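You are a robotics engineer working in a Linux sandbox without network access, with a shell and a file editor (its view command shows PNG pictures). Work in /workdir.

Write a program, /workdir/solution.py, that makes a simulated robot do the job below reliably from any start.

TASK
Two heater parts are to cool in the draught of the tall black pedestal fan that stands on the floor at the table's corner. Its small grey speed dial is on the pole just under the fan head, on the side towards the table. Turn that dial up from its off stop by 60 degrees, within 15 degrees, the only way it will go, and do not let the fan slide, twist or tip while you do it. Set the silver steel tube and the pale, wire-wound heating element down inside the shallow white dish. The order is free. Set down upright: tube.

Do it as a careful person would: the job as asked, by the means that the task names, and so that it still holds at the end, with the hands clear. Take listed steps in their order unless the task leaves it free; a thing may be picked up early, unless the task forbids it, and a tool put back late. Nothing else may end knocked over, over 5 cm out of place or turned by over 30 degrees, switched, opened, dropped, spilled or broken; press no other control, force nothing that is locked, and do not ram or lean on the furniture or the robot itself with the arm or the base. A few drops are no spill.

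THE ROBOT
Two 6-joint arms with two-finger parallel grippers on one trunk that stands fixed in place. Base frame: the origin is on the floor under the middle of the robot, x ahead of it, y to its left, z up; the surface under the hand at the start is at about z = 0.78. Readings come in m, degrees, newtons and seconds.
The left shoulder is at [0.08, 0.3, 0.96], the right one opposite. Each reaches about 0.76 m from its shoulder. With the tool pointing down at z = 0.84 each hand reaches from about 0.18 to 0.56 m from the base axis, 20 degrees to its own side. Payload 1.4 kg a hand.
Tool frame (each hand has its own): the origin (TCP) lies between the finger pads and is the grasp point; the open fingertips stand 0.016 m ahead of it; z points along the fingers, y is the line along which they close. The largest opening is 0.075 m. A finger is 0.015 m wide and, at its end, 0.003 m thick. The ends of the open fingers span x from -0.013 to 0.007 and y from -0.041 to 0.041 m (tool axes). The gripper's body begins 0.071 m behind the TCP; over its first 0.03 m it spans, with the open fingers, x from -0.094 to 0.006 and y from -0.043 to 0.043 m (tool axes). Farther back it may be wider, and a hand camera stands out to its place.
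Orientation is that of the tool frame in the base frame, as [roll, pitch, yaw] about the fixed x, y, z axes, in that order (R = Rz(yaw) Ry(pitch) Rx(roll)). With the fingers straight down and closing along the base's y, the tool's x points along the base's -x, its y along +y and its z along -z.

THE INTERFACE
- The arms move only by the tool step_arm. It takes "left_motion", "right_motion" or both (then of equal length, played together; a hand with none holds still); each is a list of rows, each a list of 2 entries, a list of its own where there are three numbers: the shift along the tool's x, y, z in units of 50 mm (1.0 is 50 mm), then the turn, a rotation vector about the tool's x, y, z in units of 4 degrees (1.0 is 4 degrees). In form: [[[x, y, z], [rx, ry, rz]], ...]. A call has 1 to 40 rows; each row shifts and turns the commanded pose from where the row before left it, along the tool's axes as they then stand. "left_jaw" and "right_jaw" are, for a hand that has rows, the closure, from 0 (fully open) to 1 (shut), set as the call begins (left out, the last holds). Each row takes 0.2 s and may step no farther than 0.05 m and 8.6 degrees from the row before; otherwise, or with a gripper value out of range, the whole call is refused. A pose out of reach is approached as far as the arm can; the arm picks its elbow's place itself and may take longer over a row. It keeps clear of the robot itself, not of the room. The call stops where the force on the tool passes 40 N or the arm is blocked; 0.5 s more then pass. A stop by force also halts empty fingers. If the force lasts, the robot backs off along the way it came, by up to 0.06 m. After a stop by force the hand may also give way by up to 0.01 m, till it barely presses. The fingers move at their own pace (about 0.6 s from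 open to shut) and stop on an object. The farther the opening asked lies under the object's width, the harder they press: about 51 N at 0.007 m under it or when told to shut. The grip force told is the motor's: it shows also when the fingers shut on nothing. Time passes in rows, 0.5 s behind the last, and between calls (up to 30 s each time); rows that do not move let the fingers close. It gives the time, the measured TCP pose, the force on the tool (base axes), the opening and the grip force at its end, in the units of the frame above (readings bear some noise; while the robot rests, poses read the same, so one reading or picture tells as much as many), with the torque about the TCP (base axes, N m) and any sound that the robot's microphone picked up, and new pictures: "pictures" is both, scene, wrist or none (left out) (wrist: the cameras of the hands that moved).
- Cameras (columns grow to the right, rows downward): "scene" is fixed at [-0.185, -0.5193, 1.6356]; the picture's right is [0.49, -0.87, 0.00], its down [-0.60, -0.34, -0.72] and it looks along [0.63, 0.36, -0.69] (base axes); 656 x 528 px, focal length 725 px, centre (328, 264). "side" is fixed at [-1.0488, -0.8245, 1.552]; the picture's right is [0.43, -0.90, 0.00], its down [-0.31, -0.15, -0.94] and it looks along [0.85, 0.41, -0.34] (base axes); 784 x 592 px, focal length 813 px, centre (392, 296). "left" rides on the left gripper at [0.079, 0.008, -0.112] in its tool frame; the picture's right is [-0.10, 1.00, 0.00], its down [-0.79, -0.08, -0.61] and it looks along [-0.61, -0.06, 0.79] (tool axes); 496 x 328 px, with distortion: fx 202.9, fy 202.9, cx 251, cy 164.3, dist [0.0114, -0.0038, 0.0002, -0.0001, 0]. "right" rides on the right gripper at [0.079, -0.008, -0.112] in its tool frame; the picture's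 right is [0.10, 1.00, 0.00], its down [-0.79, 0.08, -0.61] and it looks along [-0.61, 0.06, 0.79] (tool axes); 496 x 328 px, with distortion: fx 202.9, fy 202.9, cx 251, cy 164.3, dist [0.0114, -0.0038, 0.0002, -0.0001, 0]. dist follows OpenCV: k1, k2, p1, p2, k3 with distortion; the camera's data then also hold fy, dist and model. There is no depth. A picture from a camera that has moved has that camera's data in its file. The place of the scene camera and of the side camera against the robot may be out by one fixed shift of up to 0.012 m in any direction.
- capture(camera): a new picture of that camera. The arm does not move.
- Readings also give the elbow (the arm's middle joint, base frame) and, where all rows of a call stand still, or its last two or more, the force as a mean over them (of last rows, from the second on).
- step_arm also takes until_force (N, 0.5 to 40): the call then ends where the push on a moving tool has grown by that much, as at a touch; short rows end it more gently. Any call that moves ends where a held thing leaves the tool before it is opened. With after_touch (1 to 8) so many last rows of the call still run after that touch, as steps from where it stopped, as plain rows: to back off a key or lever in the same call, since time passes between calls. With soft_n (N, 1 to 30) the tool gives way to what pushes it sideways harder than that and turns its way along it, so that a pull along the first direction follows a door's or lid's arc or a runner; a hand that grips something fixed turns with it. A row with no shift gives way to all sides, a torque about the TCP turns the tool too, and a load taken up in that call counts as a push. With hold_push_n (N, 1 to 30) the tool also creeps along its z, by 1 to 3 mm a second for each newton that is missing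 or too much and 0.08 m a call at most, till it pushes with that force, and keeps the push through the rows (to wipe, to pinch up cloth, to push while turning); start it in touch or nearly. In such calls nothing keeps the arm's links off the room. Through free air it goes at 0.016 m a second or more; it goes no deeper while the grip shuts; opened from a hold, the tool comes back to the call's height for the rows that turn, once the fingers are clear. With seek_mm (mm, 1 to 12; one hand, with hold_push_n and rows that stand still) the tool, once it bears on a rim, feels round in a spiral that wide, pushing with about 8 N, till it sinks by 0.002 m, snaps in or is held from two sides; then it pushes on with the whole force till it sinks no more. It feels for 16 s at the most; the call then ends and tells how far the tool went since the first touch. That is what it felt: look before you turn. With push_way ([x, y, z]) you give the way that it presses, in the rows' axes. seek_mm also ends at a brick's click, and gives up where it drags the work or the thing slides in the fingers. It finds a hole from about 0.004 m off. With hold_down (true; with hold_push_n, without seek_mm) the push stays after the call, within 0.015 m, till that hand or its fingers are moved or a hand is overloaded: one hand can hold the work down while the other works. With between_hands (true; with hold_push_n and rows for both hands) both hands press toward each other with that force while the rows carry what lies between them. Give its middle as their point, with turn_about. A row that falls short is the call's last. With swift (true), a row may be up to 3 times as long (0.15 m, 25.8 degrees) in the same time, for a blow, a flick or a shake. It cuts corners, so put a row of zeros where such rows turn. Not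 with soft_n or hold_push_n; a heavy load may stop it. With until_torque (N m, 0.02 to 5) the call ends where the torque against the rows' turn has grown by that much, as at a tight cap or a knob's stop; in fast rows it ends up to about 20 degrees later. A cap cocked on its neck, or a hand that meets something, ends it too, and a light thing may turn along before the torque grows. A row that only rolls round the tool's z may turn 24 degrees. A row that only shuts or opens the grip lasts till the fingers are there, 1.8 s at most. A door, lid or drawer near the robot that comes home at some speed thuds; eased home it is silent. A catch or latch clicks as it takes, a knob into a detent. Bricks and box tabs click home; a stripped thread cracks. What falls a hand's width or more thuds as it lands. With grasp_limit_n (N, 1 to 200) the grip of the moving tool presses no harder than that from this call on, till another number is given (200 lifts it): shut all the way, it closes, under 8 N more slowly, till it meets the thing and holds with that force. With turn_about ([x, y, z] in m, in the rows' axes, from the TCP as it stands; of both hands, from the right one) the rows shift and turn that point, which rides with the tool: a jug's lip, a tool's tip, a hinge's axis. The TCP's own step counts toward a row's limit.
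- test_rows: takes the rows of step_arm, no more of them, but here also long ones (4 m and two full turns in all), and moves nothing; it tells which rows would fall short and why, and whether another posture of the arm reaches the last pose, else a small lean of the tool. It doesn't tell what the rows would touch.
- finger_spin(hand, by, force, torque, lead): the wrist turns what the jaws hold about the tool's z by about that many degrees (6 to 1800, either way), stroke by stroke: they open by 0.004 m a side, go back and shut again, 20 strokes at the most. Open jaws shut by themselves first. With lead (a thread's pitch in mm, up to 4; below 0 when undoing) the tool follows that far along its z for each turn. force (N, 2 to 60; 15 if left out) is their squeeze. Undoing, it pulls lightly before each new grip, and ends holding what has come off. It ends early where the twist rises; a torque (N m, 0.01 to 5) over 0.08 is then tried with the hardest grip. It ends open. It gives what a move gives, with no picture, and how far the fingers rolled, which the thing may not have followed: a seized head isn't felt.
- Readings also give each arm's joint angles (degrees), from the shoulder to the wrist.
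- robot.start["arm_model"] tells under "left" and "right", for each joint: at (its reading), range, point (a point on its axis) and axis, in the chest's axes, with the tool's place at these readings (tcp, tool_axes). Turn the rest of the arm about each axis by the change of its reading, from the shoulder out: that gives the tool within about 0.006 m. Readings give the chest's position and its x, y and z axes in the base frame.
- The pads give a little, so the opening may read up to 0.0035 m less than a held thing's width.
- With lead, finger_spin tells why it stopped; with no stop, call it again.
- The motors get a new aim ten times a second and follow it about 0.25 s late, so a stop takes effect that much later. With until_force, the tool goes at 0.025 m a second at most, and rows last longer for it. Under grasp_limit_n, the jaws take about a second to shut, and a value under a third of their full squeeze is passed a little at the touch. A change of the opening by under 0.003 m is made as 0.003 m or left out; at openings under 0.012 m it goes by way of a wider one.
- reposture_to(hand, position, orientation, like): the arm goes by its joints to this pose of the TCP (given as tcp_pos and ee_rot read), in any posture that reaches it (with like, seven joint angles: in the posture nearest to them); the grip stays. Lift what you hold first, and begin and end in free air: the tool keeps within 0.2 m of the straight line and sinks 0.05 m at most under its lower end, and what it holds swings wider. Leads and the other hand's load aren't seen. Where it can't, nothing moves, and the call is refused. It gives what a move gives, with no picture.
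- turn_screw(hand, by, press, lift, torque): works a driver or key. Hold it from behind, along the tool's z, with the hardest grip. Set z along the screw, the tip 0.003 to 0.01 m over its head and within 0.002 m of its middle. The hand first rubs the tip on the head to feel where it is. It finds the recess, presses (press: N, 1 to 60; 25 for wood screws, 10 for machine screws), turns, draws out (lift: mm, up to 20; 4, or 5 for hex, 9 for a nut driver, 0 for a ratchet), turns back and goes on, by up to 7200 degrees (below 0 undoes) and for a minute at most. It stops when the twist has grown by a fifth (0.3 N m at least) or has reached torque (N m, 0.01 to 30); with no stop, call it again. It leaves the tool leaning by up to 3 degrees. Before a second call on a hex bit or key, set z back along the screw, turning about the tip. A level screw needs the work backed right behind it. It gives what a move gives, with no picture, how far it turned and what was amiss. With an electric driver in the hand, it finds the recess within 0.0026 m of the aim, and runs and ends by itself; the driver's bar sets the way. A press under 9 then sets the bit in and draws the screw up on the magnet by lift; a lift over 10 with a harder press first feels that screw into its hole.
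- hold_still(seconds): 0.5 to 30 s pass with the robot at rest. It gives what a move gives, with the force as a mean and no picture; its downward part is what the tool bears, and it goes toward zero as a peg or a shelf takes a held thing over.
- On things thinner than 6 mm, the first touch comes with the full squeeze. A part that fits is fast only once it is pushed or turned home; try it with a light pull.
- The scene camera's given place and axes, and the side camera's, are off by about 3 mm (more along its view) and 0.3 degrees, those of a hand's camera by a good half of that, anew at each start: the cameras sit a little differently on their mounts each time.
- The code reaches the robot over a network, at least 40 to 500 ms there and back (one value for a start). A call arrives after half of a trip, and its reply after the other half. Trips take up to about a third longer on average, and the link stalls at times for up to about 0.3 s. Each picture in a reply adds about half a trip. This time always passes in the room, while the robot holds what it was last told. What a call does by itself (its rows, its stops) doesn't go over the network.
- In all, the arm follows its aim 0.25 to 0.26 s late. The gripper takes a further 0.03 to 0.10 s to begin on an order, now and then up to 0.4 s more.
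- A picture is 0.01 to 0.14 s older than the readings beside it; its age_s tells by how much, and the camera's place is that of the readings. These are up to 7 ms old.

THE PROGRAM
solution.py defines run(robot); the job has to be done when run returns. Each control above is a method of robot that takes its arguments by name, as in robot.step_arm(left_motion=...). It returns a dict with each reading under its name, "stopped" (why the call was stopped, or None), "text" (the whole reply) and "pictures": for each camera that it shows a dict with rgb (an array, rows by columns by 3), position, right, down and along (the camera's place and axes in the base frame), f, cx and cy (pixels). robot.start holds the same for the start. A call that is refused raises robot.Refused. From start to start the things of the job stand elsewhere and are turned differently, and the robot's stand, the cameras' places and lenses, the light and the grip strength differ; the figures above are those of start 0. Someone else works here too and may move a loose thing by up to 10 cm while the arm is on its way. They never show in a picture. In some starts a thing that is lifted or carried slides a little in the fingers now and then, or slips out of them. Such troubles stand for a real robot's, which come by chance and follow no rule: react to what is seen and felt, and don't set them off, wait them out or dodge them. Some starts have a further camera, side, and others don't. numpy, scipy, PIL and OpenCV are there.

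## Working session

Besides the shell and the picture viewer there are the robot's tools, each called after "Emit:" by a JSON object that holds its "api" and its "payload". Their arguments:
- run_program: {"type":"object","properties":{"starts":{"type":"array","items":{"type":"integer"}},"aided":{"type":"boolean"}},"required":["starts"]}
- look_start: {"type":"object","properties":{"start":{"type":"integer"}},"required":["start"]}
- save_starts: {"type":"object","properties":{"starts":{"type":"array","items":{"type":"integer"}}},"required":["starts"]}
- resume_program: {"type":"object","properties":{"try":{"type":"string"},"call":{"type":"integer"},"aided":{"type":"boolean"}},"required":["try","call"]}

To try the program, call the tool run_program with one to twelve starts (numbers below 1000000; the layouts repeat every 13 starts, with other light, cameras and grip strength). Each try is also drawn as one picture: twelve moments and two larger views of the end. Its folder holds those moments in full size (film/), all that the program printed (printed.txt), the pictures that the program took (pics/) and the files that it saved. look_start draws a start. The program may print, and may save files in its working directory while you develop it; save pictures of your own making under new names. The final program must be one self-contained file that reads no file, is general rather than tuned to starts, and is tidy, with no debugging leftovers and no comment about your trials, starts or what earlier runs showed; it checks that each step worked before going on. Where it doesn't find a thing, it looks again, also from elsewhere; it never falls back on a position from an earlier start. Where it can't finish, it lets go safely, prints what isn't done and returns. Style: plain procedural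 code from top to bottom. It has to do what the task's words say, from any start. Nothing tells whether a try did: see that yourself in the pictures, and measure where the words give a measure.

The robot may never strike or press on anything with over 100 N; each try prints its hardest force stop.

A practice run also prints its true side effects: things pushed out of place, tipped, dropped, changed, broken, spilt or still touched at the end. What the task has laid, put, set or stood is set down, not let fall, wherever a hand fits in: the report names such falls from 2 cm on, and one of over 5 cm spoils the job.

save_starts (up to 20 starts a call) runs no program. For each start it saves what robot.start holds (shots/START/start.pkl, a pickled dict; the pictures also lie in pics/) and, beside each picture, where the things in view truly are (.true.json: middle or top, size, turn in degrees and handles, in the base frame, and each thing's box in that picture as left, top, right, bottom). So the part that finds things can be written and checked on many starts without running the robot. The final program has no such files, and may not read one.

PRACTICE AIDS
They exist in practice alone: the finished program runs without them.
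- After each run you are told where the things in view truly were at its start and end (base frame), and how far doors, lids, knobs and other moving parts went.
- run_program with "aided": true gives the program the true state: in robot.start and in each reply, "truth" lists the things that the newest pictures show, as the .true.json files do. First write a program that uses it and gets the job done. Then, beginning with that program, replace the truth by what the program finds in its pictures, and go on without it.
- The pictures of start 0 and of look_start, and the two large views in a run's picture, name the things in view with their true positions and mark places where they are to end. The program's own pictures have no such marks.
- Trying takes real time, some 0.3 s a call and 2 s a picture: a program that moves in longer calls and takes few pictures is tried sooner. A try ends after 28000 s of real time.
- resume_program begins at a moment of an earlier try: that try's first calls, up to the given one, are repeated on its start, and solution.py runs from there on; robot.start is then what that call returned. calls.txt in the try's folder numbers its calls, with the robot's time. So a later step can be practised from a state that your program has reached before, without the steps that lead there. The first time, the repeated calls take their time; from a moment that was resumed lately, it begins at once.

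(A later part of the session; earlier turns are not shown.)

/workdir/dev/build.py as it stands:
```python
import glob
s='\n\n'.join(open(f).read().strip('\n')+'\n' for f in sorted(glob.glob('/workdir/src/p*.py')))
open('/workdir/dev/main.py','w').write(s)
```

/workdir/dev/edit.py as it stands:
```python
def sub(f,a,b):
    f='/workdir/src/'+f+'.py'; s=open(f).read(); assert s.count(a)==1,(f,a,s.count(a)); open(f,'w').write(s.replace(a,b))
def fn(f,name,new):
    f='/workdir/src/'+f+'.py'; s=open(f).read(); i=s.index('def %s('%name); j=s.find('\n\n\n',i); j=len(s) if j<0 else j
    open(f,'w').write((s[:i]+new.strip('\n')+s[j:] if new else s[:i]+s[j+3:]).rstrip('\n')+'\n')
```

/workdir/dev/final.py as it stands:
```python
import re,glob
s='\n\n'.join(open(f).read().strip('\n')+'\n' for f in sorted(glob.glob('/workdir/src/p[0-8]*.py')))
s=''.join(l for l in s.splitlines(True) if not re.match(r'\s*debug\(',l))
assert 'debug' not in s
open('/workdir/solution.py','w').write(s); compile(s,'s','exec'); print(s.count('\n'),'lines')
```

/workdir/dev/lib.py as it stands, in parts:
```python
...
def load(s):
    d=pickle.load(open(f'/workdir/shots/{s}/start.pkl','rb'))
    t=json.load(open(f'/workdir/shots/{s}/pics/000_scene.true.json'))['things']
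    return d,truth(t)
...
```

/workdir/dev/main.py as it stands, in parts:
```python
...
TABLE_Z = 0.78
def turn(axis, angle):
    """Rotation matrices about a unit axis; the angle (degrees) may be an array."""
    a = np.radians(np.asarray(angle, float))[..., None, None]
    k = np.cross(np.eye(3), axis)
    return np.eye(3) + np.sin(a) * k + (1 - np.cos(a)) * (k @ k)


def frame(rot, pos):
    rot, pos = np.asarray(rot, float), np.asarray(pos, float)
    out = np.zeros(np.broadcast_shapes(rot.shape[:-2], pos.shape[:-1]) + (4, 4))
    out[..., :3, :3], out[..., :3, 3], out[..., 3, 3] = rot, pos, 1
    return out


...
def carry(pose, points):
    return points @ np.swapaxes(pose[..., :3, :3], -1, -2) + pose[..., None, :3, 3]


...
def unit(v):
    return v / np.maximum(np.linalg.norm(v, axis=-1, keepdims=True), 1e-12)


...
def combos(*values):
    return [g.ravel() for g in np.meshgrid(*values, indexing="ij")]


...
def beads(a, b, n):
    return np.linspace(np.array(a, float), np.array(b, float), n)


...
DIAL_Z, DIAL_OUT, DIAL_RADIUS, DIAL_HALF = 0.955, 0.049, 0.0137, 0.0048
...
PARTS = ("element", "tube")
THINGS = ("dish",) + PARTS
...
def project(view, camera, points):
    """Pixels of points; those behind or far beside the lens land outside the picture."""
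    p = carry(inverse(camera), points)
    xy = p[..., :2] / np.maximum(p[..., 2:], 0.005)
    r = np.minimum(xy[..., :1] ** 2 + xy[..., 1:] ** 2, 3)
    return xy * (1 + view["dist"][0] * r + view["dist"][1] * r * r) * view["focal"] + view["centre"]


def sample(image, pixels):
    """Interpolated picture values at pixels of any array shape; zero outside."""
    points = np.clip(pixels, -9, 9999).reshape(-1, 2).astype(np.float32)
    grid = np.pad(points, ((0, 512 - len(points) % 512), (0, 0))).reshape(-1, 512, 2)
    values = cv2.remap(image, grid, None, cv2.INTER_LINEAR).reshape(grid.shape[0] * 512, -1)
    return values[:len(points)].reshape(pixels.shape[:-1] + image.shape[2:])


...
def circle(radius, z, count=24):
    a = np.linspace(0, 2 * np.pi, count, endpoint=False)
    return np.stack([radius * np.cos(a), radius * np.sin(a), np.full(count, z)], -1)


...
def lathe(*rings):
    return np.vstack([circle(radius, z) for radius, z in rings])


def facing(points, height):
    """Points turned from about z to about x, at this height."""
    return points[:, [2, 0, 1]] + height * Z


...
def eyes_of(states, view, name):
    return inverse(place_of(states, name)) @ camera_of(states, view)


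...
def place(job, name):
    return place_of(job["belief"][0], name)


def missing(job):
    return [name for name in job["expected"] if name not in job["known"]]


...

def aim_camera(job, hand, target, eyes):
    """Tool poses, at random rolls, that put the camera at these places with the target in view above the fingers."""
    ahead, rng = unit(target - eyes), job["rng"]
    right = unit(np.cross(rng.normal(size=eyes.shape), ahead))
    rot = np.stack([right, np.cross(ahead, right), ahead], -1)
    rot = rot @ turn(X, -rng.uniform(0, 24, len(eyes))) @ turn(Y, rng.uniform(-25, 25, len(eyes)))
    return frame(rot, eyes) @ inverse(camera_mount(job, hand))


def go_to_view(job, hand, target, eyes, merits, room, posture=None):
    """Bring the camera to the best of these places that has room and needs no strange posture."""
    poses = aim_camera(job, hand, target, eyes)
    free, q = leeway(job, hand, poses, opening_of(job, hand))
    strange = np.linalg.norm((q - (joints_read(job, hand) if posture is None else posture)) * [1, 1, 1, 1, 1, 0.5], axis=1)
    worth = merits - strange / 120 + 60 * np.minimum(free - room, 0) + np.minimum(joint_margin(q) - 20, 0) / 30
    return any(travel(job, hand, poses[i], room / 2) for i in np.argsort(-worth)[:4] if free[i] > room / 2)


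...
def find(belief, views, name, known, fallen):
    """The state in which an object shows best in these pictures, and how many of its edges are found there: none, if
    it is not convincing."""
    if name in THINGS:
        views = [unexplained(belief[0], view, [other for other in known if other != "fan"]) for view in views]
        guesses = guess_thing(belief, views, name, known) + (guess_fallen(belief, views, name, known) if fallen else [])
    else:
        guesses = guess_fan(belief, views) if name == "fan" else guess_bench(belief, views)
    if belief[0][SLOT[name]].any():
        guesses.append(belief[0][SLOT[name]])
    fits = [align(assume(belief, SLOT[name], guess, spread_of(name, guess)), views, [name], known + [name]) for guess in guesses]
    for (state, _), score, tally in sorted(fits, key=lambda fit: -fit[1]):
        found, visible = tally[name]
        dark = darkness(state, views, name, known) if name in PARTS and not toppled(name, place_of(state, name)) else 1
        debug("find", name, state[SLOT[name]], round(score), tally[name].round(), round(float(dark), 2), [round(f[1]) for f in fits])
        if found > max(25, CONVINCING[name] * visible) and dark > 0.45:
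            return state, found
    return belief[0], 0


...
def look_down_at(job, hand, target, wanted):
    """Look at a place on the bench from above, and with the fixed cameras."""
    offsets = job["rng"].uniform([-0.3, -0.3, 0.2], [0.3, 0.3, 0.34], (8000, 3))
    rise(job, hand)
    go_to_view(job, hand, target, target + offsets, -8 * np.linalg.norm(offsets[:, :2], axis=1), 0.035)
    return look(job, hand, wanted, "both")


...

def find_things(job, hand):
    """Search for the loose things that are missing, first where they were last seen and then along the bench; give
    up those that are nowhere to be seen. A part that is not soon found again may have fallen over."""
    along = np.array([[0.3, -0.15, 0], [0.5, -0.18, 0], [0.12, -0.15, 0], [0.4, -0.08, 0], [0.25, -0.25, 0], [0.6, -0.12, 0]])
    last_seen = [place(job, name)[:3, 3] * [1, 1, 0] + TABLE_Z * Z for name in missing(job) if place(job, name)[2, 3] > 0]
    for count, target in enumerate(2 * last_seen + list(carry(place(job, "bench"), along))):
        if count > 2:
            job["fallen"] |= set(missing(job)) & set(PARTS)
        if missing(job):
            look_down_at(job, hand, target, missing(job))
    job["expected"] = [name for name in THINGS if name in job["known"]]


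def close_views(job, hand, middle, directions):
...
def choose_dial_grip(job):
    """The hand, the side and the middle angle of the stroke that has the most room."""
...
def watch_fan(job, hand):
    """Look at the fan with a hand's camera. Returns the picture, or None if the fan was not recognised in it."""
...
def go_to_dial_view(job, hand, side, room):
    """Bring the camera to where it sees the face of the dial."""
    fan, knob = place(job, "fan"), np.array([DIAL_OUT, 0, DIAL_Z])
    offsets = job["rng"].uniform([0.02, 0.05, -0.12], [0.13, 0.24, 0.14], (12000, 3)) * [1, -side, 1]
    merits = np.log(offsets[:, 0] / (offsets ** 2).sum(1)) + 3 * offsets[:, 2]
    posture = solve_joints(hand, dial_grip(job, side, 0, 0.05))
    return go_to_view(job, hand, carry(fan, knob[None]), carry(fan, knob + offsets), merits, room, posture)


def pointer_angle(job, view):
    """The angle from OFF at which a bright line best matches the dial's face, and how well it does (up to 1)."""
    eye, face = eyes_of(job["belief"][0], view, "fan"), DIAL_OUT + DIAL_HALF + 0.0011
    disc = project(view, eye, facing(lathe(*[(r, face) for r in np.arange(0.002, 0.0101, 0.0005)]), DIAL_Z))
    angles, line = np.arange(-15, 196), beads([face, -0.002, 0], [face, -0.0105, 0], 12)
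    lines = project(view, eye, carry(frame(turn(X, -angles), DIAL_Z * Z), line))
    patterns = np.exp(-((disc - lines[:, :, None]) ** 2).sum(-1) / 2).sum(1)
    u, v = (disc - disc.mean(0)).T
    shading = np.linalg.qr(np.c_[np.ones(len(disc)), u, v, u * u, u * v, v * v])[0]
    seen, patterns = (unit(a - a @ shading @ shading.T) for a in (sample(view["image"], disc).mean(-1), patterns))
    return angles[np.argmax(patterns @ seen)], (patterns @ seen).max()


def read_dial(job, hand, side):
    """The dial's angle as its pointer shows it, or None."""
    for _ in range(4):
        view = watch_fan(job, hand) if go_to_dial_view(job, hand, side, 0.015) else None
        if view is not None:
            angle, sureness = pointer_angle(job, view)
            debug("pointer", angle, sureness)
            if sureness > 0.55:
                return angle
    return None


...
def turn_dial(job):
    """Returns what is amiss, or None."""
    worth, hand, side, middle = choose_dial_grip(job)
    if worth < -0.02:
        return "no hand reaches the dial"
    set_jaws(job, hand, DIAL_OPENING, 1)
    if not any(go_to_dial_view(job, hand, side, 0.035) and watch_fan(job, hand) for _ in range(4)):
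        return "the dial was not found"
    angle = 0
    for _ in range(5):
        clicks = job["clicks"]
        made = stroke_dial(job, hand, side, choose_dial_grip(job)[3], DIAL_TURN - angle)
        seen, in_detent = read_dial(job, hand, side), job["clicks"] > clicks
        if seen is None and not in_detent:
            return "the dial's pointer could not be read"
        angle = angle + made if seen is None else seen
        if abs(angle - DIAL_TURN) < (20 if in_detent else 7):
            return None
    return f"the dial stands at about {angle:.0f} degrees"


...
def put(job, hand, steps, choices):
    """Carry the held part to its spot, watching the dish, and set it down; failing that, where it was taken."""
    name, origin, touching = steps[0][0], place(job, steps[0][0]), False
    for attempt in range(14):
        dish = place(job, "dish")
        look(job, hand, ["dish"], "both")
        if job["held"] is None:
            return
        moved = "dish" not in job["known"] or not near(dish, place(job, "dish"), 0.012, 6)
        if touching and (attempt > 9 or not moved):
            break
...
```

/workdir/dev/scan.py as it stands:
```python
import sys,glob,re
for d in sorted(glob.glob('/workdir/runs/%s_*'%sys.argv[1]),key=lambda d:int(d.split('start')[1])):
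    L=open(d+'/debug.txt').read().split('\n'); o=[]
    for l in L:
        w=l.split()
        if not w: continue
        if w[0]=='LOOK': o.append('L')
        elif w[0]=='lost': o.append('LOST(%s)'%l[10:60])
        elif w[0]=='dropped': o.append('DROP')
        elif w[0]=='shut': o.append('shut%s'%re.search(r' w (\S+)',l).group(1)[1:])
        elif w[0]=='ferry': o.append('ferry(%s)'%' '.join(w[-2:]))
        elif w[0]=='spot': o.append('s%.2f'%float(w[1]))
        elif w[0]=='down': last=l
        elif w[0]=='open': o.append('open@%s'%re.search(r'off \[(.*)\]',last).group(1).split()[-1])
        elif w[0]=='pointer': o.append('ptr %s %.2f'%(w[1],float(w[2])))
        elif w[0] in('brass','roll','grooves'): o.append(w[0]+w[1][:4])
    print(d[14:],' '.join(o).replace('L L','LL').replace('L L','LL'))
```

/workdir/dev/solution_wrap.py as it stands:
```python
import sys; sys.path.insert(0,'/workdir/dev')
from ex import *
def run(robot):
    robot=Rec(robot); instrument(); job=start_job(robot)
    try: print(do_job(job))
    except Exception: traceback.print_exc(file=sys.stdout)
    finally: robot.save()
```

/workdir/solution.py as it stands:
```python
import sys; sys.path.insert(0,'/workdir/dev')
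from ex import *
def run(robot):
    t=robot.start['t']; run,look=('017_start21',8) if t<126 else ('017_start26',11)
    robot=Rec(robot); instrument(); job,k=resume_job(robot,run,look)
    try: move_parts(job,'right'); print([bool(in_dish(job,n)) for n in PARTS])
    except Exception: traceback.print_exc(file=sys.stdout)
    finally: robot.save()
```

View /workdir/v/a.png

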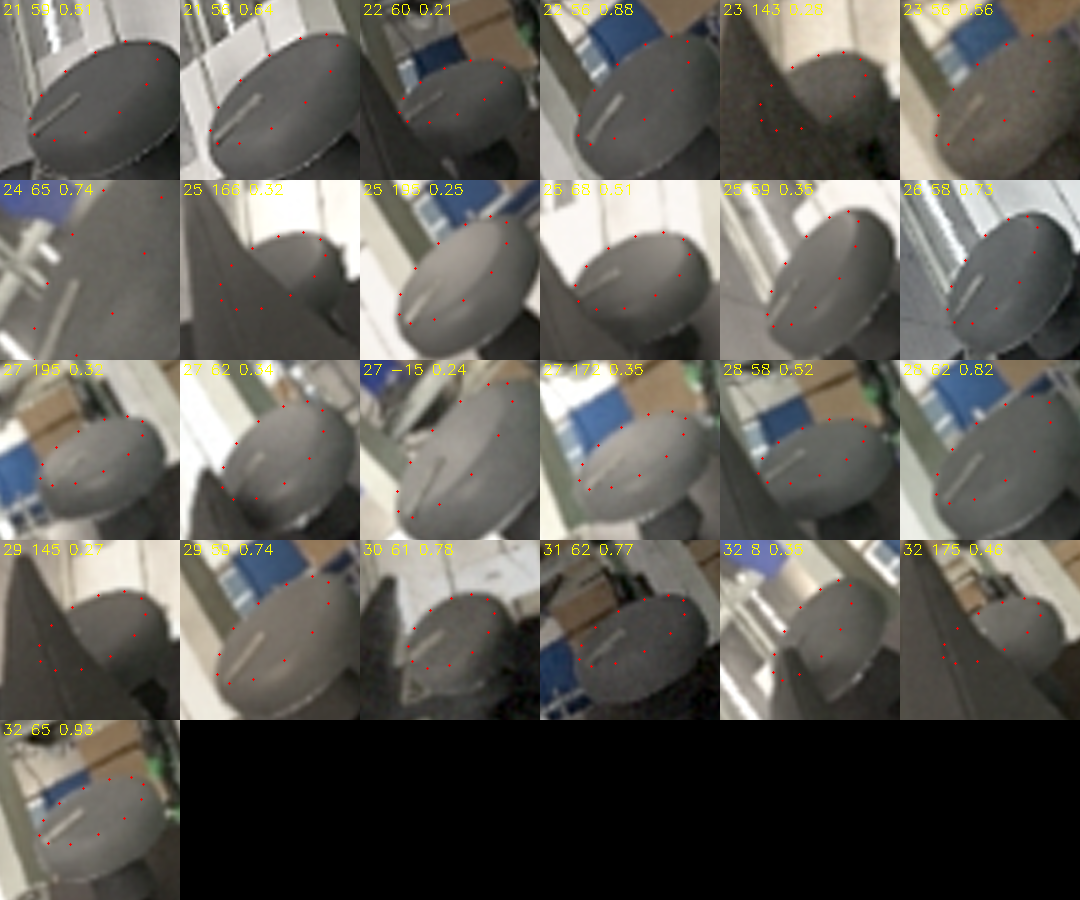

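```bash
cd /workdir/dev; cat > pt3.py <<'E'
from tv import *
D=pickle.load(open('ptr2.pkl','rb'))
def curve(state,view,sig=0.0025,sh=0.0006,rmax=0.0101):
    eye, face = eyes_of(state, view, "fan"), DIAL_OUT + DIAL_HALF + 0.0011
    pts=facing(lathe(*[(r, face) for r in np.arange(0.002, rmax, 0.0005)]), DIAL_Z)
    pts=facing(np.vstack([circle(r,face,int(r*9000)) for r in np.arange(0.001, rmax, 0.0006)]), DIAL_Z)
    disc = project(view, eye, pts)
    if sample(view['free'],disc).min()<.99: return None
    angles, line = np.arange(-15, 196,2), beads([face, -0.002, 0], [face, -0.0105, 0], 12)
    W=np.exp(-((pts[:,None]-pts)**2).sum(-1)/2/sig**2); W/=W.sum(1,keepdims=True); H=np.eye(len(pts))-W; H=H@H
    seen=unit(H@sample(view["image"], disc).mean(-1)); best=np.full(len(angles),-1.)
    for dy,dz in zip(*combos([-sh,0,sh],[-sh,0,sh])):
        lines = project(view, eye, carry(frame(turn(X, -angles), DIAL_Z * Z+[0,dy,dz]), line))
        patterns = np.exp(-((disc - lines[:, :, None]) ** 2).sum(-1) / 2).sum(1)
        best=np.maximum(best,unit(patterns@H.T)@seen)
    return angles,best
for sig,sh,rm in ((.0025,.0006,.0101),(.0015,.0006,.0101),(.0015,0,.0101),(.0015,.0006,.009),(.001,.0006,.0095)):
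    o=[]
    for d in D:
        c=curve(d['state'],d['view'],sig,sh,rm)
        if c is None: o.append('%d:-'%d['s']); continue
        a,b=c; i=b.argmax(); far=b[np.abs(a-60)>25].max(); o.append('%d:%d/%.2f/%.2f'%(d['s'],a[i],b[i],far))
    print(sig,sh,rm,' '.join(o))
E
python pt3.py
```

```text
0.0025 0.0006 0.0101 21:61/0.33/0.04 21:63/0.41/0.15 22:- 22:61/0.74/0.25 23:- 23:61/0.37/0.30 24:59/0.54/0.38 25:- 25:63/0.27/0.18 25:- 25:153/0.27/0.27 26:51/0.50/0.16 27:189/0.28/0.28 27:- 27:169/0.34/0.34 27:61/0.27/0.12 28:- 28:61/0.58/0.18 29:- 29:61/0.62/0.19 30:- 31:57/0.60/0.25 32:- 32:- 32:61/0.84/0.31
0.0015 0.0006 0.0101 21:59/0.30/0.05 21:63/0.36/0.15 22:- 22:61/0.64/0.25 23:- 23:61/0.33/0.20 24:167/0.44/0.44 25:- 25:67/0.20/0.13 25:- 25:57/0.22/0.18 26:55/0.39/0.17 27:189/0.22/0.22 27:- 27:169/0.35/0.35 27:61/0.23/0.16 28:- 28:61/0.48/0.25 29:- 29:61/0.51/0.12 30:- 31:57/0.44/0.20 32:- 32:- 32:61/0.73/0.27
0.0015 0 0.0101 21:59/0.30/0.03 21:59/0.35/0.09 22:- 22:57/0.62/0.24 23:- 23:57/0.31/0.19 24:165/0.39/0.39 25:- 25:61/0.20/0.12 25:- 25:63/0.21/0.15 26:59/0.39/0.13 27:193/0.19/0.19 27:- 27:173/0.32/0.32 27:61/0.21/0.14 28:- 28:61/0.48/0.20 29:- 29:59/0.51/0.08 30:- 31:61/0.43/0.13 32:- 32:- 32:63/0.72/0.20
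0.0015 0.0006 0.009 21:59/0.47/0.09 21:63/0.50/0.24 22:- 22:61/0.80/0.31 23:- 23:61/0.47/0.24 24:59/0.54/0.38 25:- 25:63/0.27/0.15 25:- 25:55/0.26/0.19 26:55/0.60/0.22 27:191/0.28/0.28 27:- 27:173/0.38/0.38 27:59/0.27/0.18 28:- 28:61/0.66/0.19 29:- 29:61/0.77/0.22 30:- 31:57/0.63/0.36 32:- 32:- 32:59/0.87/0.38
0.001 0.0006 0.0095 21:59/0.27/0.08 21:63/0.36/0.21 22:- 22:61/0.61/0.26 23:- 23:61/0.34/0.20 24:167/0.42/0.42 25:- 25:165/0.17/0.17 25:- 25:61/0.18/0.14 26:55/0.35/0.15 27:189/0.25/0.25 27:- 27:173/0.30/0.30 27:181/0.18/0.18 28:- 28:61/0.42/0.23 29:- 29:57/0.52/0.23 30:- 31:57/0.44/0.34 32:- 32:- 32:61/0.65/0.39
```

```bash
cd /workdir/dev; cat > pt4.py <<'E'
from tv import *
D=pickle.load(open('ptr2.pkl','rb'))
def curve(state,view,deg,sh,rmax):
    eye, face = eyes_of(state, view, "fan"), DIAL_OUT + DIAL_HALF + 0.0011
    disc = project(view, eye, facing(lathe(*[(r, face) for r in np.arange(0.002, rmax, 0.0005)]), DIAL_Z))
    if sample(view['free'],disc).min()<.99: return None
    angles, line = np.arange(-15, 196), beads([face, -0.002, 0], [face, -0.0105, 0], 12)
    u, v = (disc - disc.mean(0)).T
    shading = np.linalg.qr(np.array([u**i*v**j for i in range(deg+1) for j in range(deg+1-i)]).T)[0]
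    f=lambda a: unit(a - a @ shading @ shading.T)
    seen=f(sample(view["image"], disc).mean(-1)); best=np.full(len(angles),-1.)
    for dy,dz in zip(*combos([-sh,0,sh],[-sh,0,sh])):
        lines = project(view, eye, carry(frame(turn(X, -angles), DIAL_Z * Z+[0,dy,dz]), line))
        patterns = np.exp(-((disc - lines[:, :, None]) ** 2).sum(-1) / 2).sum(1)
        best=np.maximum(best,f(patterns)@seen)
    return angles,best
for deg,sh,rm in ((2,0,.0101),(2,0,.0086),(3,0,.0086),(4,0,.0086),(4,0.0005,.0086),(4,0,.0076)):
    o=[]
    for d in D:
        c=curve(d['state'],d['view'],deg,sh,rm)
        if c is None: continue
        a,b=c; i=b.argmax(); far=b[np.abs(a-60)>25].max(); o.append('%d:%d/%.2f/%.2f'%(d['s'],a[i],b[i],far))
    print(deg,sh,rm,' '.join(o))
E
python pt4.py
```

```text
2 0 0.0101 21:59/0.51/0.20 21:56/0.64/0.37 22:56/0.88/0.39 23:56/0.56/0.31 24:65/0.74/0.38 25:195/0.25/0.25 25:59/0.35/0.21 26:58/0.73/0.35 27:195/0.32/0.32 27:-15/0.24/0.24 27:172/0.35/0.35 28:62/0.82/0.35 29:59/0.74/0.22 31:62/0.77/0.42 32:65/0.93/0.54
2 0 0.0086 21:60/0.78/0.18 21:56/0.86/0.46 22:56/0.94/0.44 23:56/0.77/0.43 24:65/0.88/0.47 25:189/0.22/0.22 25:60/0.49/0.33 26:59/0.91/0.33 27:93/0.39/0.39 27:-9/0.35/0.35 27:187/0.33/0.33 28:62/0.93/0.42 29:59/0.94/0.30 30:63/0.94/0.40 31:63/0.91/0.54 32:66/0.97/0.62
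3 0 0.0086 21:61/0.85/0.23 21:57/0.87/0.34 22:57/0.93/0.30 23:58/0.75/0.29 24:66/0.85/0.42 25:137/0.33/0.33 25:63/0.54/0.38 26:61/0.92/0.29 27:55/0.44/0.33 27:-8/0.47/0.47 27:-15/0.40/0.40 28:63/0.92/0.36 29:58/0.92/0.20 30:64/0.92/0.30 31:63/0.88/0.40 32:66/0.96/0.55
4 0 0.0086 21:61/0.82/0.12 21:57/0.85/0.28 22:57/0.92/0.21 23:56/0.65/0.30 24:66/0.81/0.34 25:61/0.43/0.36 25:64/0.47/0.39 26:61/0.90/0.24 27:56/0.54/0.35 27:-7/0.41/0.41 27:60/0.57/0.27 28:62/0.91/0.23 29:58/0.94/0.20 30:64/0.91/0.23 31:62/0.89/0.37 32:66/0.95/0.52
4 0.0005 0.0086 21:61/0.82/0.30 21:61/0.86/0.55 22:62/0.93/0.58 23:67/0.68/0.49 24:61/0.82/0.53 25:63/0.45/0.39 25:57/0.49/0.41 26:58/0.92/0.46 27:55/0.58/0.42 27:-7/0.41/0.41 27:61/0.63/0.33 28:62/0.91/0.44 29:61/0.96/0.51 30:62/0.92/0.47 31:61/0.92/0.61 32:62/0.97/0.69
4 0 0.0076 21:60/0.91/0.10 21:55/0.92/0.35 22:56/0.95/0.20 23:55/0.77/0.36 24:66/0.90/0.39 25:60/0.45/0.37 25:65/0.62/0.23 26:61/0.93/0.25 27:58/0.54/0.30 27:-7/0.48/0.48 27:60/0.58/0.30 28:62/0.95/0.25 29:57/0.96/0.22 30:64/0.93/0.24 31:62/0.89/0.39 32:67/0.96/0.58
```

```bash
cd /workdir/dev; cp -r ../src ../src_020; cat > ed.py <<'E'
from edit import *
fn('p4','pointer_angle','''
def pointer_angle(job, view):
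    """The angle from OFF at which a bright line best matches the dial's face, and how well it does (up to 1; 0 if a
    finger is in the way). Smooth shading is taken out of both, as the face is glossy."""
    eye, face = eyes_of(job["belief"][0], view, "fan"), DIAL_OUT + DIAL_HALF + 0.0011
    disc = project(view, eye, facing(lathe(*[(r, face) for r in np.linspace(0.002, 0.0075, 12)]), DIAL_Z))
    angles, line = np.arange(-15, 196), beads([face, -0.002, 0], [face, -0.0105, 0], 12)
    lines = project(view, eye, carry(frame(turn(X, -angles), DIAL_Z * Z), line))
    patterns = np.exp(-((disc - lines[:, :, None]) ** 2).sum(-1) / 2).sum(1)
    u, v = (disc - disc.mean(0)).T
    shading = np.linalg.qr(np.transpose([u ** i * v ** j for i in range(5) for j in range(5 - i)]))[0]
    seen, patterns = (unit(a - a @ shading @ shading.T) for a in (sample(view["image"], disc).mean(-1), patterns))
    return angles[np.argmax(patterns @ seen)], (patterns @ seen).max() * sample(view["free"], disc).min()
''')
sub('p4','''    for _ in range(4):
        view = watch_fan(job, hand) if go_to_dial_view(job, hand, side, 0.015) else None''','''    for _ in range(6):
        view = watch_fan(job, hand) if go_to_dial_view(job, hand, side, 0.015) else None''')
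sub('p4','merits, room, posture)','merits, room, posture, 13)')
sub('p3','''def aim_camera(job, hand, target, eyes):
    """Tool poses, at random rolls, that put the camera at these places with the target in view above the fingers."""''',
'''def aim_camera(job, hand, target, eyes, above):
    """Tool poses, at random rolls, that put the camera at these places with the target in view, at least so many
    degrees above the middle of the picture, where the fingers end."""''')
sub('p3','rng.uniform(0, 24, len(eyes))','rng.uniform(above, 24 + above / 3, len(eyes))')
sub('p3','room, posture=None):','room, posture=None, above=0):')
sub('p3','poses = aim_camera(job, hand, target, eyes)','poses = aim_camera(job, hand, target, eyes, above)')
fn('p3b','find_things','''
def find_things(job, hand):
    """Search for the loose things that are missing, first where they were last seen and then twice along the bench;
    give up those that are nowhere to be seen. A part that is not found in the first round may have fallen over."""
    along = np.array([[0.08, -0.1, 0], [0.35, -0.12, 0], [0.15, -0.25, 0], [0.55, -0.15, 0], [0.35, -0.25, 0]])
    last_seen = [place(job, name)[:3, 3] * [1, 1, 0] + TABLE_Z * Z for name in missing(job) if place(job, name)[2, 3] > 0]
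    for _ in range(2):
        for target in 2 * last_seen + list(carry(place(job, "bench"), along)):
            if missing(job):
                look_down_at(job, hand, target, missing(job))
        job["fallen"] |= set(missing(job)) & set(PARTS)
    job["expected"] = [name for name in THINGS if name in job["known"]]
''')
sub('p3b','dark > 0.45','dark > 0.5')
fn('p2','assume','''
def assume(belief, slot, mean, spread):
    """A belief in which these entries are started afresh."""
    state, cov = belief[0].copy(), belief[1].copy()
    state[slot], cov[slot], cov[:, slot] = mean, 0, 0
    cov[slot, slot] = np.square(spread)
    return state, cov
''')
E
python ed.py; grep -n "assume(" ../src/*.py | cut -c1-170; python build.py; python final.py; python -m pyflakes ../solution.py 2>&1 | head; python - <<'E'
import ast,re
s=open('/workdir/solution.py').read(); t=ast.parse(s)
names=[n.name for n in t.body if isinstance(n,ast.FunctionDef)]
for n in t.body:
    if isinstance(n,ast.Assign):
        for x in ast.walk(n.targets[0]):
            if isinstance(x,ast.Name): names.append(x.id)
print([n for n in names if len(re.findall(r'\b%s\b'%n,s))<2])
for f in t.body:
    if isinstance(f,ast.FunctionDef):
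        st={x.id for x in ast.walk(f) if isinstance(x,ast.Name) and isinstance(x.ctx,ast.Store)}|{a.arg for a in f.args.args}
        ld={x.id for x in ast.walk(f) if isinstance(x,ast.Name) and isinstance(x.ctx,ast.Load)}
        if st-ld-{'_'}: print(f.name,st-ld)
print(max(len(l) for l in s.splitlines()), sum(len(l)>125 for l in s.splitlines()))
E
```

```text
../src/p2.py:67:def assume(belief, slot, mean, spread):
../src/p3b.py:91:    fits = [align(assume(belief, SLOT[name], guess, spread_of(name, guess)), views, [name], known + [name]) for guess in guesses]
../src/p3b.py:117:                before = assume(before, SLOT[name], state[SLOT[name]], spread_of(name, state[SLOT[name]]))
../src/p3b.py:134:        job["belief"] = assume(job["belief"], SLOT[job["held"]], carried, FRESH[job["held"]])
../src/p3b.py:171:        job["belief"] = assume(job["belief"], SLOT[name], rough[0][0][SLOT[name]], FRESH[name])
../src/p3b.py:204:    job["belief"] = assume(job["belief"], SLOT[name], values, np.multiply(spread_of(name, values), 0.25))
../src/p6.py:15:        job["held"], job["belief"] = None, assume(job["belief"], SLOT[name], below, FRESH[name])
../src/p6.py:95:    job["held"], job["belief"] = None, assume(job["belief"], SLOT[name], values, FRESH[name])
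1647 lines
python3.13: No module named pyflakes
['run']
find {'score', '_'}
turn_dial {'middle', '_'}
put {'name', '_'}
135 9
```

```bash
cd /workdir/dev; cat > ed.py <<'E'
from edit import *
sub('p6','name, origin, touching = steps[0][0], place(job, steps[0][0]), False','origin, touching = place(job, steps[0][0]), False')
sub('p4','worth, hand, side, middle = choose_dial_grip(job)','worth, hand, side, _ = choose_dial_grip(job)')
sub('p3b','for (state, _), score, tally in sorted(fits','for (state, _), _, tally in sorted(fits')
sub('p3b','round(score), tally[name].round()','round(_), tally[name].round()')
s=open('/workdir/src/p1.py').read()
open('/workdir/src/p1.py','w').write('''"""Set the tube and the heating element down in the dish, and turn the fan's dial up by 60 degrees.

Edge models of the bench, the fan and the loose things are fitted to the pictures together with the errors of the arms
and the cameras. Every move is planned round what has been found, and every step is checked by sight or by feel.
"""
'''+s)
E
python ed.py; python build.py; python final.py; cp solution_wrap.py ../solution.py
```

```text
1652 lines
```

Emit:
{"api": "run_program", "payload": {"starts": [33,34,35,36,37,38,39,40,41,42,43,44]}}

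```text
start 33: the program ran to its end; ended at 282 s after 88 calls; force stops 0; side effects: none; picture: runs/021_start33/film.png
truly, at the start (base frame, m): second line fan speed dial middle [0.723, 0.16, 0.955], turned to 0.0 degrees (shut 0.0, open 180.0); returned heating element middle [0.564, -0.289, 0.795], turned 65.0 degrees; counting dish top [0.752, -0.4, 0.784], turned 34.0 degrees; sample heater tube middle [0.477, -0.392, 0.827], turned -32.0 degrees; counting dish middle [0.752, -0.4, 0.797], turned 34.0 degrees
truly, at the end (base frame, m): second line fan speed dial middle [0.723, 0.16, 0.955], turned to 60.1 degrees (shut 0.0, open 180.0); returned heating element middle [0.737, -0.411, 0.799], turned -12.0 degrees; counting dish top [0.752, -0.4, 0.784], turned 34.0 degrees; sample heater tube middle [0.776, -0.358, 0.831], turned 21.0 degrees; counting dish middle [0.752, -0.4, 0.797], turned 34.0 degrees
truly, parts that move: second line fan speed dial turns from 0 (shut) to 180 (open) degrees: 0 at the start, 0 to 62.2 on the way, 60.1 at the end; second line fan head turns from -12 (shut) to 16 (open) degrees: 0.1 at the start, 0.1 to 0.6 on the way, 0.6 at the end; second line fan rotor turns from 0 (shut) to 360 (open) degrees: -0 at the start, -0 to 133458 on the way, 133458 at the end
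[]

start 34: the program ran to its end; ended at 258 s after 83 calls; force stops 0; side effects: none; picture: runs/021_start34/film.png
truly, at the start (base frame, m): second line fan speed dial middle [0.673, 0.16, 0.955], turned to 0.0 degrees (shut 0.0, open 180.0); returned heating element middle [0.357, -0.251, 0.795], turned -175.0 degrees; counting dish top [0.61, -0.414, 0.784], turned 179.0 degrees; sample heater tube middle [0.386, -0.435, 0.827], turned -140.0 degrees; counting dish middle [0.61, -0.414, 0.797], turned 179.0 degrees
truly, at the end (base frame, m): second line fan speed dial middle [0.673, 0.16, 0.955], turned to 60.1 degrees (shut 0.0, open 180.0); returned heating element middle [0.591, -0.417, 0.799], turned 136.0 degrees; counting dish top [0.61, -0.414, 0.784], turned 179.0 degrees; sample heater tube middle [0.662, -0.389, 0.831], turned -58.0 degrees; counting dish middle [0.61, -0.414, 0.797], turned 179.0 degrees
truly, parts that move: second line fan speed dial turns from 0 (shut) to 180 (open) degrees: 0 at the start, 0 to 60.3 on the way, 60.1 at the end; second line fan head turns from -12 (shut) to 16 (open) degrees: 0.1 at the start, 0.1 to 0.5 on the way, 0.5 at the end; second line fan rotor turns from 0 (shut) to 360 (open) degrees: -0 at the start, -0 to 104130 on the way, 104130 at the end
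[]

start 35: the program ran to its end; ended at 281 s after 89 calls; force stops 0; side effects: none; picture: runs/021_start35/film.png
truly, at the start (base frame, m): second line fan speed dial middle [0.623, 0.06, 0.955], turned to 0.0 degrees (shut 0.0, open 180.0); returned heating element middle [0.436, -0.337, 0.795], turned 13.0 degrees; counting dish top [0.619, -0.423, 0.784], turned -120.0 degrees; sample heater tube middle [0.472, -0.46, 0.827], turned 127.0 degrees; counting dish middle [0.619, -0.423, 0.797], turned -120.0 degrees
truly, at the end (base frame, m): second line fan speed dial middle [0.623, 0.06, 0.955], turned to 60.1 degrees (shut 0.0, open 180.0); returned heating element middle [0.605, -0.449, 0.799], turned -30.0 degrees; counting dish top [0.619, -0.423, 0.784], turned -120.0 degrees; sample heater tube middle [0.63, -0.378, 0.831], turned 111.0 degrees; counting dish middle [0.619, -0.423, 0.797], turned -120.0 degrees
truly, parts that move: second line fan speed dial turns from 0 (shut) to 180 (open) degrees: 0 at the start, 0 to 62.1 on the way, 60.1 at the end; second line fan rotor turns from 0 (shut) to 360 (open) degrees: -0 at the start, -0 to 129127 on the way, 129127 at the end; second line fan head turns from -12 (shut) to 16 (open) degrees: 0.1 at the start, 0.1 to 0.6 on the way, 0.6 at the end
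[]

start 36: the program ran to its end; ended at 272 s after 83 calls; force stops 0; side effects: none; picture: runs/021_start36/film.png
truly, at the start (base frame, m): second line fan speed dial middle [0.623, 0.16, 0.955], turned to 0.0 degrees (shut 0.0, open 180.0); returned heating element middle [0.348, -0.253, 0.795], turned 82.0 degrees; counting dish top [0.553, -0.425, 0.784], turned 8.0 degrees; sample heater tube middle [0.517, -0.268, 0.827], turned -56.0 degrees; counting dish middle [0.553, -0.425, 0.797], turned 8.0 degrees
truly, at the end (base frame, m): second line fan speed dial middle [0.623, 0.16, 0.955], turned to 60.1 degrees (shut 0.0, open 180.0); returned heating element middle [0.574, -0.426, 0.799], turned 46.0 degrees; counting dish top [0.553, -0.425, 0.784], turned 8.0 degrees; sample heater tube middle [0.507, -0.409, 0.831], turned -84.0 degrees; counting dish middle [0.553, -0.425, 0.797], turned 8.0 degrees
truly, parts that move: second line fan speed dial turns from 0 (shut) to 180 (open) degrees: 0 at the start, 0 to 61.8 on the way, 60.1 at the end; second line fan rotor turns from 0 (shut) to 360 (open) degrees: -0 at the start, -0 to 109987 on the way, 109987 at the end; second line fan head turns from -12 (shut) to 16 (open) degrees: 0.1 at the start, 0.1 to 0.5 on the way, 0.5 at the end
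[]

start 37: the program ran to its end; ended at 250 s after 83 calls; force stops 0; side effects: none; picture: runs/021_start37/film.png
truly, at the start (base frame, m): second line fan speed dial middle [0.623, 0.06, 0.955], turned to 0.0 degrees (shut 0.0, open 180.0); returned heating element middle [0.436, -0.466, 0.795], turned 31.0 degrees; counting dish top [0.655, -0.44, 0.784], turned 7.0 degrees; sample heater tube middle [0.315, -0.493, 0.827], turned 134.0 degrees; counting dish middle [0.655, -0.44, 0.797], turned 7.0 degrees
truly, at the end (base frame, m): second line fan speed dial middle [0.623, 0.06, 0.955], turned to 60.0 degrees (shut 0.0, open 180.0); returned heating element middle [0.637, -0.444, 0.799], turned -39.0 degrees; counting dish top [0.655, -0.44, 0.784], turned 7.0 degrees; sample heater tube middle [0.704, -0.41, 0.831], turned 83.0 degrees; counting dish middle [0.655, -0.44, 0.797], turned 7.0 degrees; second line fan rotor middle [0.7, -0.074, 1.168], turned to 144059.5 degrees (shut 0.0, open 360.0); second line fan head middle [0.691, -0.058, 1.168], turned to 0.6 degrees (shut -12.0, open 16.0)
truly, parts that move: second line fan speed dial turns from 0 (shut) to 180 (open) degrees: 0 at the start, 0 to 62.7 on the way, 60 at the end; second line fan rotor turns from 0 (shut) to 360 (open) degrees: -0 at the start, -0 to 144060 on the way, 144060 at the end; second line fan head turns from -12 (shut) to 16 (open) degrees: 0.1 at the start, 0.1 to 0.6 on the way, 0.6 at the end
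[]

start 38: the program ran to its end; ended at 284 s after 91 calls; force stops 0; side effects: none; picture: runs/021_start38/film.png
truly, at the start (base frame, m): second line fan speed dial middle [0.773, 0.31, 0.955], turned to 0.0 degrees (shut 0.0, open 180.0); returned heating element middle [0.562, -0.087, 0.795], turned -167.0 degrees; counting dish top [0.76, -0.25, 0.784], turned -99.0 degrees; sample heater tube middle [0.531, -0.153, 0.827], turned -27.0 degrees; counting dish middle [0.76, -0.25, 0.797], turned -99.0 degrees
truly, at the end (base frame, m): second line fan speed dial middle [0.773, 0.31, 0.955], turned to 60.1 degrees (shut 0.0, open 180.0); returned heating element middle [0.759, -0.286, 0.799], turned 172.0 degrees; counting dish top [0.76, -0.25, 0.784], turned -99.0 degrees; sample heater tube middle [0.749, -0.199, 0.831], turned -100.0 degrees; counting dish middle [0.76, -0.25, 0.797], turned -99.0 degrees; tied cord bundle middle [0.757, -0.508, 1.335], turned 0.0 degrees
truly, parts that move: second line fan speed dial turns from 0 (shut) to 180 (open) degrees: 0 at the start, 0 to 62.2 on the way, 60.1 at the end; second line fan head turns from -12 (shut) to 16 (open) degrees: 0.1 at the start, 0.1 to 0.5 on the way, 0.5 at the end; second line fan rotor turns from 0 (shut) to 360 (open) degrees: -0 at the start, -0 to 100912 on the way, 100912 at the end
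[]

start 39: the program ran to its end; ended at 259 s after 83 calls; force stops 0; side effects: none; picture: runs/021_start39/film.png
truly, at the start (base frame, m): second line fan speed dial middle [0.623, 0.11, 0.955], turned to 0.0 degrees (shut 0.0, open 180.0); returned heating element middle [0.329, -0.287, 0.795], turned 2.0 degrees; counting dish top [0.539, -0.433, 0.784], turned 97.0 degrees; sample heater tube middle [0.292, -0.361, 0.827], turned 96.0 degrees; counting dish middle [0.539, -0.433, 0.797], turned 97.0 degrees
truly, at the end (base frame, m): second line fan speed dial middle [0.623, 0.11, 0.955], turned to 60.0 degrees (shut 0.0, open 180.0); returned heating element middle [0.546, -0.446, 0.799], turned -127.0 degrees; counting dish top [0.539, -0.433, 0.784], turned 97.0 degrees; sample heater tube middle [0.511, -0.393, 0.831], turned 119.0 degrees; counting dish middle [0.539, -0.433, 0.797], turned 97.0 degrees
truly, parts that move: second line fan speed dial turns from 0 (shut) to 180 (open) degrees: 0 at the start, 0 to 62.8 on the way, 60 at the end; second line fan head turns from -12 (shut) to 16 (open) degrees: 0.1 at the start, 0.1 to 0.7 on the way, 0.7 at the end; second line fan rotor turns from 0 (shut) to 360 (open) degrees: -0 at the start, -0 to 163530 on the way, 163530 at the end
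[]

start 40: the program ran to its end; ended at 343 s after 103 calls; force stops 0; side effects: none; picture: runs/021_start40/film.png
truly, at the start (base frame, m): second line fan speed dial middle [0.573, 0.01, 0.955], turned to 0.0 degrees (shut 0.0, open 180.0); returned heating element middle [0.319, -0.424, 0.795], turned 7.0 degrees; counting dish top [0.752, -0.483, 0.784], turned 166.0 degrees; sample heater tube middle [0.421, -0.545, 0.827], turned -158.0 degrees; counting dish middle [0.752, -0.483, 0.797], turned 166.0 degrees
truly, at the end (base frame, m): second line fan speed dial middle [0.573, 0.01, 0.955], turned to 60.0 degrees (shut 0.0, open 180.0); returned heating element middle [0.744, -0.458, 0.799], turned -10.0 degrees; counting dish top [0.752, -0.483, 0.784], turned 166.0 degrees; sample heater tube middle [0.732, -0.51, 0.831], turned -99.0 degrees; counting dish middle [0.752, -0.483, 0.797], turned 166.0 degrees
truly, parts that move: second line fan speed dial turns from 0 (shut) to 180 (open) degrees: 0 at the start, 0 to 62.1 on the way, 60 at the end; second line fan rotor turns from 0 (shut) to 360 (open) degrees: -0 at the start, -0 to 176111 on the way, 176111 at the end; second line fan head turns from -12 (shut) to 16 (open) degrees: 0.1 at the start, 0.1 to 0.8 on the way, 0.8 at the end
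[]

start 41: the program ran to its end; ended at 414 s after 116 calls; force stops 0; side effects: none; picture: runs/021_start41/film.png
truly, at the start (base frame, m): second line fan speed dial middle [0.573, 0.11, 0.955], turned to 0.0 degrees (shut 0.0, open 180.0); returned heating element middle [0.354, -0.353, 0.795], turned 135.0 degrees; counting dish top [0.599, -0.406, 0.784], turned -97.0 degrees; sample heater tube middle [0.459, -0.402, 0.827], turned -125.0 degrees; counting dish middle [0.599, -0.406, 0.797], turned -97.0 degrees
truly, at the end (base frame, m): second line fan speed dial middle [0.573, 0.11, 0.955], turned to 60.1 degrees (shut 0.0, open 180.0); returned heating element middle [0.588, -0.416, 0.799], turned -80.0 degrees; counting dish top [0.599, -0.406, 0.784], turned -97.0 degrees; sample heater tube middle [0.643, -0.36, 0.831], turned -68.0 degrees; counting dish middle [0.599, -0.406, 0.797], turned -97.0 degrees; second line fan rotor middle [0.651, -0.024, 1.167], turned to 200943.2 degrees (shut 0.0, open 360.0); second line fan head middle [0.641, -0.008, 1.167], turned to 0.8 degrees (shut -12.0, open 16.0)
truly, parts that move: second line fan speed dial turns from 0 (shut) to 180 (open) degrees: 0 at the start, 0 to 61.4 on the way, 60.1 at the end; second line fan rotor turns from 0 (shut) to 360 (open) degrees: -0 at the start, -0 to 200943 on the way, 200943 at the end; second line fan head turns from -12 (shut) to 16 (open) degrees: 0.1 at the start, 0.1 to 0.8 on the way, 0.8 at the end
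[]

start 42: the program ran to its end; ended at 274 s after 90 calls; force stops 0; side effects: none; picture: runs/021_start42/film.png
truly, at the start (base frame, m): second line fan speed dial middle [0.623, 0.16, 0.955], turned to 0.0 degrees (shut 0.0, open 180.0); returned heating element middle [0.313, -0.29, 0.795], turned -155.0 degrees; counting dish top [0.57, -0.314, 0.784], turned 52.0 degrees; sample heater tube middle [0.41, -0.373, 0.827], turned -169.0 degrees; counting dish middle [0.57, -0.314, 0.797], turned 52.0 degrees
truly, at the end (base frame, m): second line fan speed dial middle [0.623, 0.16, 0.955], turned to 60.0 degrees (shut 0.0, open 180.0); returned heating element middle [0.551, -0.313, 0.799], turned 70.0 degrees; counting dish top [0.57, -0.314, 0.784], turned 52.0 degrees; sample heater tube middle [0.627, -0.292, 0.831], turned -80.0 degrees; counting dish middle [0.57, -0.314, 0.797], turned 52.0 degrees
truly, parts that move: second line fan speed dial turns from 0 (shut) to 180 (open) degrees: 0 at the start, 0 to 62 on the way, 60 at the end; second line fan rotor turns from 0 (shut) to 360 (open) degrees: -0 at the start, -0 to 119804 on the way, 119804 at the end; second line fan head turns from -12 (shut) to 16 (open) degrees: 0.1 at the start, 0.1 to 0.6 on the way, 0.6 at the end
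[]

start 43: the program ran to its end; ended at 294 s after 87 calls; force stops 0; side effects: none; picture: runs/021_start43/film.png
truly, at the start (base frame, m): second line fan speed dial middle [0.623, 0.06, 0.955], turned to 0.0 degrees (shut 0.0, open 180.0); returned heating element middle [0.613, -0.339, 0.795], turned -10.0 degrees; counting dish top [0.672, -0.492, 0.784], turned -92.0 degrees; sample heater tube middle [0.441, -0.475, 0.827], turned 76.0 degrees; counting dish middle [0.672, -0.492, 0.797], turned -92.0 degrees
truly, at the end (base frame, m): second line fan speed dial middle [0.623, 0.06, 0.955], turned to 60.0 degrees (shut 0.0, open 180.0); returned heating element middle [0.679, -0.465, 0.799], turned -1.0 degrees; counting dish top [0.672, -0.492, 0.784], turned -92.0 degrees; sample heater tube middle [0.653, -0.534, 0.831], turned 113.0 degrees; counting dish middle [0.672, -0.492, 0.797], turned -92.0 degrees
truly, parts that move: second line fan speed dial turns from 0 (shut) to 180 (open) degrees: 0 at the start, 0 to 63.4 on the way, 60 at the end; second line fan rotor turns from 0 (shut) to 360 (open) degrees: -0 at the start, -0 to 104088 on the way, 104088 at the end; second line fan head turns from -12 (shut) to 16 (open) degrees: 0.1 at the start, 0.1 to 0.5 on the way, 0.5 at the end
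[]

start 44: the program ran to its end; ended at 343 s after 112 calls; force stops 0; side effects: none; picture: runs/021_start44/film.png
truly, at the start (base frame, m): second line fan speed dial middle [0.773, 0.31, 0.955], turned to 0.0 degrees (shut 0.0, open 180.0); returned heating element middle [0.595, -0.252, 0.795], turned 42.0 degrees; counting dish top [0.755, -0.187, 0.784], turned -105.0 degrees; sample heater tube middle [0.451, -0.307, 0.827], turned -74.0 degrees; counting dish middle [0.755, -0.187, 0.797], turned -105.0 degrees
truly, at the end (base frame, m): second line fan speed dial middle [0.773, 0.31, 0.955], turned to 60.0 degrees (shut 0.0, open 180.0); returned heating element middle [0.747, -0.219, 0.799], turned -1.0 degrees; counting dish top [0.755, -0.187, 0.784], turned -105.0 degrees; sample heater tube middle [0.747, -0.154, 0.831], turned -6.0 degrees; counting dish middle [0.755, -0.187, 0.797], turned -105.0 degrees
truly, parts that move: second line fan speed dial turns from 0 (shut) to 180 (open) degrees: 0 at the start, 0 to 62.6 on the way, 60 at the end; second line fan head turns from -12 (shut) to 16 (open) degrees: 0.1 at the start, 0.1 to 0.6 on the way, 0.6 at the end; second line fan rotor turns from 0 (shut) to 360 (open) degrees: -0 at the start, -0 to 126116 on the way, 126116 at the end
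[]
```

```bash
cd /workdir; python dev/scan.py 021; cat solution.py
```

```text
021_start33 LLLLL shut.0305 L s0.67 ferry(0.08 0.022) LL open@0.3 LLL shut.0375 L s0.36 ferry(0.06 0.043) LL open@-0.7 L shut.0274 shut.0277 shut.0277 ptr 61 0.76 L
021_start34 LLLLL shut.0305 L s0.44 ferry(0.11 0.04) LL open@21.8 LLL shut.0381 L s0.27 ferry(0.06 0.042) LL open@0.2 L shut.0275 shut.0275 shut.0275 ptr 61 0.95 L
021_start35 LLLLL shut.0303 L s0.52 ferry(0.15 0.018) LL open@-2.1 LLL shut.0378 L s0.08 ferry(0.08 0.037) LL open@-0.3 L shut.0273 shut.0273 shut.0273 ptr 64 0.95 L
021_start36 LLLLL shut.0302 L s0.37 ferry(0.12 0.027) LL open@0.3 LLL shut.0378 L s0.28 ferry(0.09 0.048) LL open@-0.1 L shut.0274 shut.0277 shut.0277 ptr 64 0.92 L
021_start37 LLLLL shut.0304 L s0.41 ferry(0.06 0.037) LL open@-0.4 LLL shut.0367 L s0.29 ferry(0.13 0.016) LL open@3.4 L shut.0273 shut.0273 shut.0273 ptr 65 0.82 L
021_start38 LLLLL shut.0372 LOST(0 stopped in row 8 (right hand): the held thing le) DROP LLLL shut.0374 L s0.68 ferry(0.06 0.041) LL open@35.5 LLL shut.0304 L s0.55 ferry(0.12 0.035) LL open@-0.5 L shut.0275 shut.0275 shut.0275 ptr 59 0.81 L
021_start39 LLLLL shut.0305 L s0.67 ferry(0.14 0.027) LL open@7.8 LLL shut.038 L s0.38 ferry(0.1 0.041) LL open@-0.9 L shut.0272 shut.0274 shut.0274 ptr 59 0.90 L
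021_start40 LLLLL shut.0306 L s0.69 ferry(0.1 0.026) LL open@52.4 LLL shut.0304 L s0.62 ferry(0.14 0.029) LL open@13.4 LLL shut.0367 L s0.60 ferry(0.06 0.042) LL open@-1.8 L shut.0273 shut.0275 shut.0275 ptr 61 0.85 L
021_start41 LLLLLLLL shut.0306 LOST(.3 stopped in row 8 (right hand): the held thing l) DROP LLL brass0 LL shut.0303 L s0.80 ferry(0.13 0.025) LL open@-1.8 LLL shut.0381 L s0.50 ferry(0.06 0.041) LL open@0.4 L shut.0273 shut.027 shut.0273 ptr 60 0.96 L
021_start42 LLLLL shut.0306 L s0.61 ferry(0.12 0.033) LL open@-0.2 LLL shut.038 L s0.41 ferry(0.07 0.038) LL open@-0. L shut.0274 shut.0274 shut.0274 ptr 57 0.96 L
021_start43 LLLLL shut.0306 L s0.52 ferry(0.13 0.03) LL open@-0. LLL shut.0377 L s0.12 ferry(0.06 0.042) LL open@-2.1 L shut.0275 shut.0275 shut.0272 ptr 63 0.87 L
021_start44 LLLLL shut.0304 L s0.82 ferry(0.08 0.021) LL open@-0.1 LLL shut.0304 L s0.83 ferry(0.07 0.039) LL open@-0.6 LLL shut.038 L s0.27 ferry(0.09 0.041) LL open@-0. L shut.0274 shut.0277 shut.0277 ptr 64 0.87 L
import sys; sys.path.insert(0,'/workdir/dev')
from ex import *
def run(robot):
    robot=Rec(robot); instrument(); job=start_job(robot)
    try: print(do_job(job))
    except Exception: traceback.print_exc(file=sys.stdout)
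    finally: robot.save()
```

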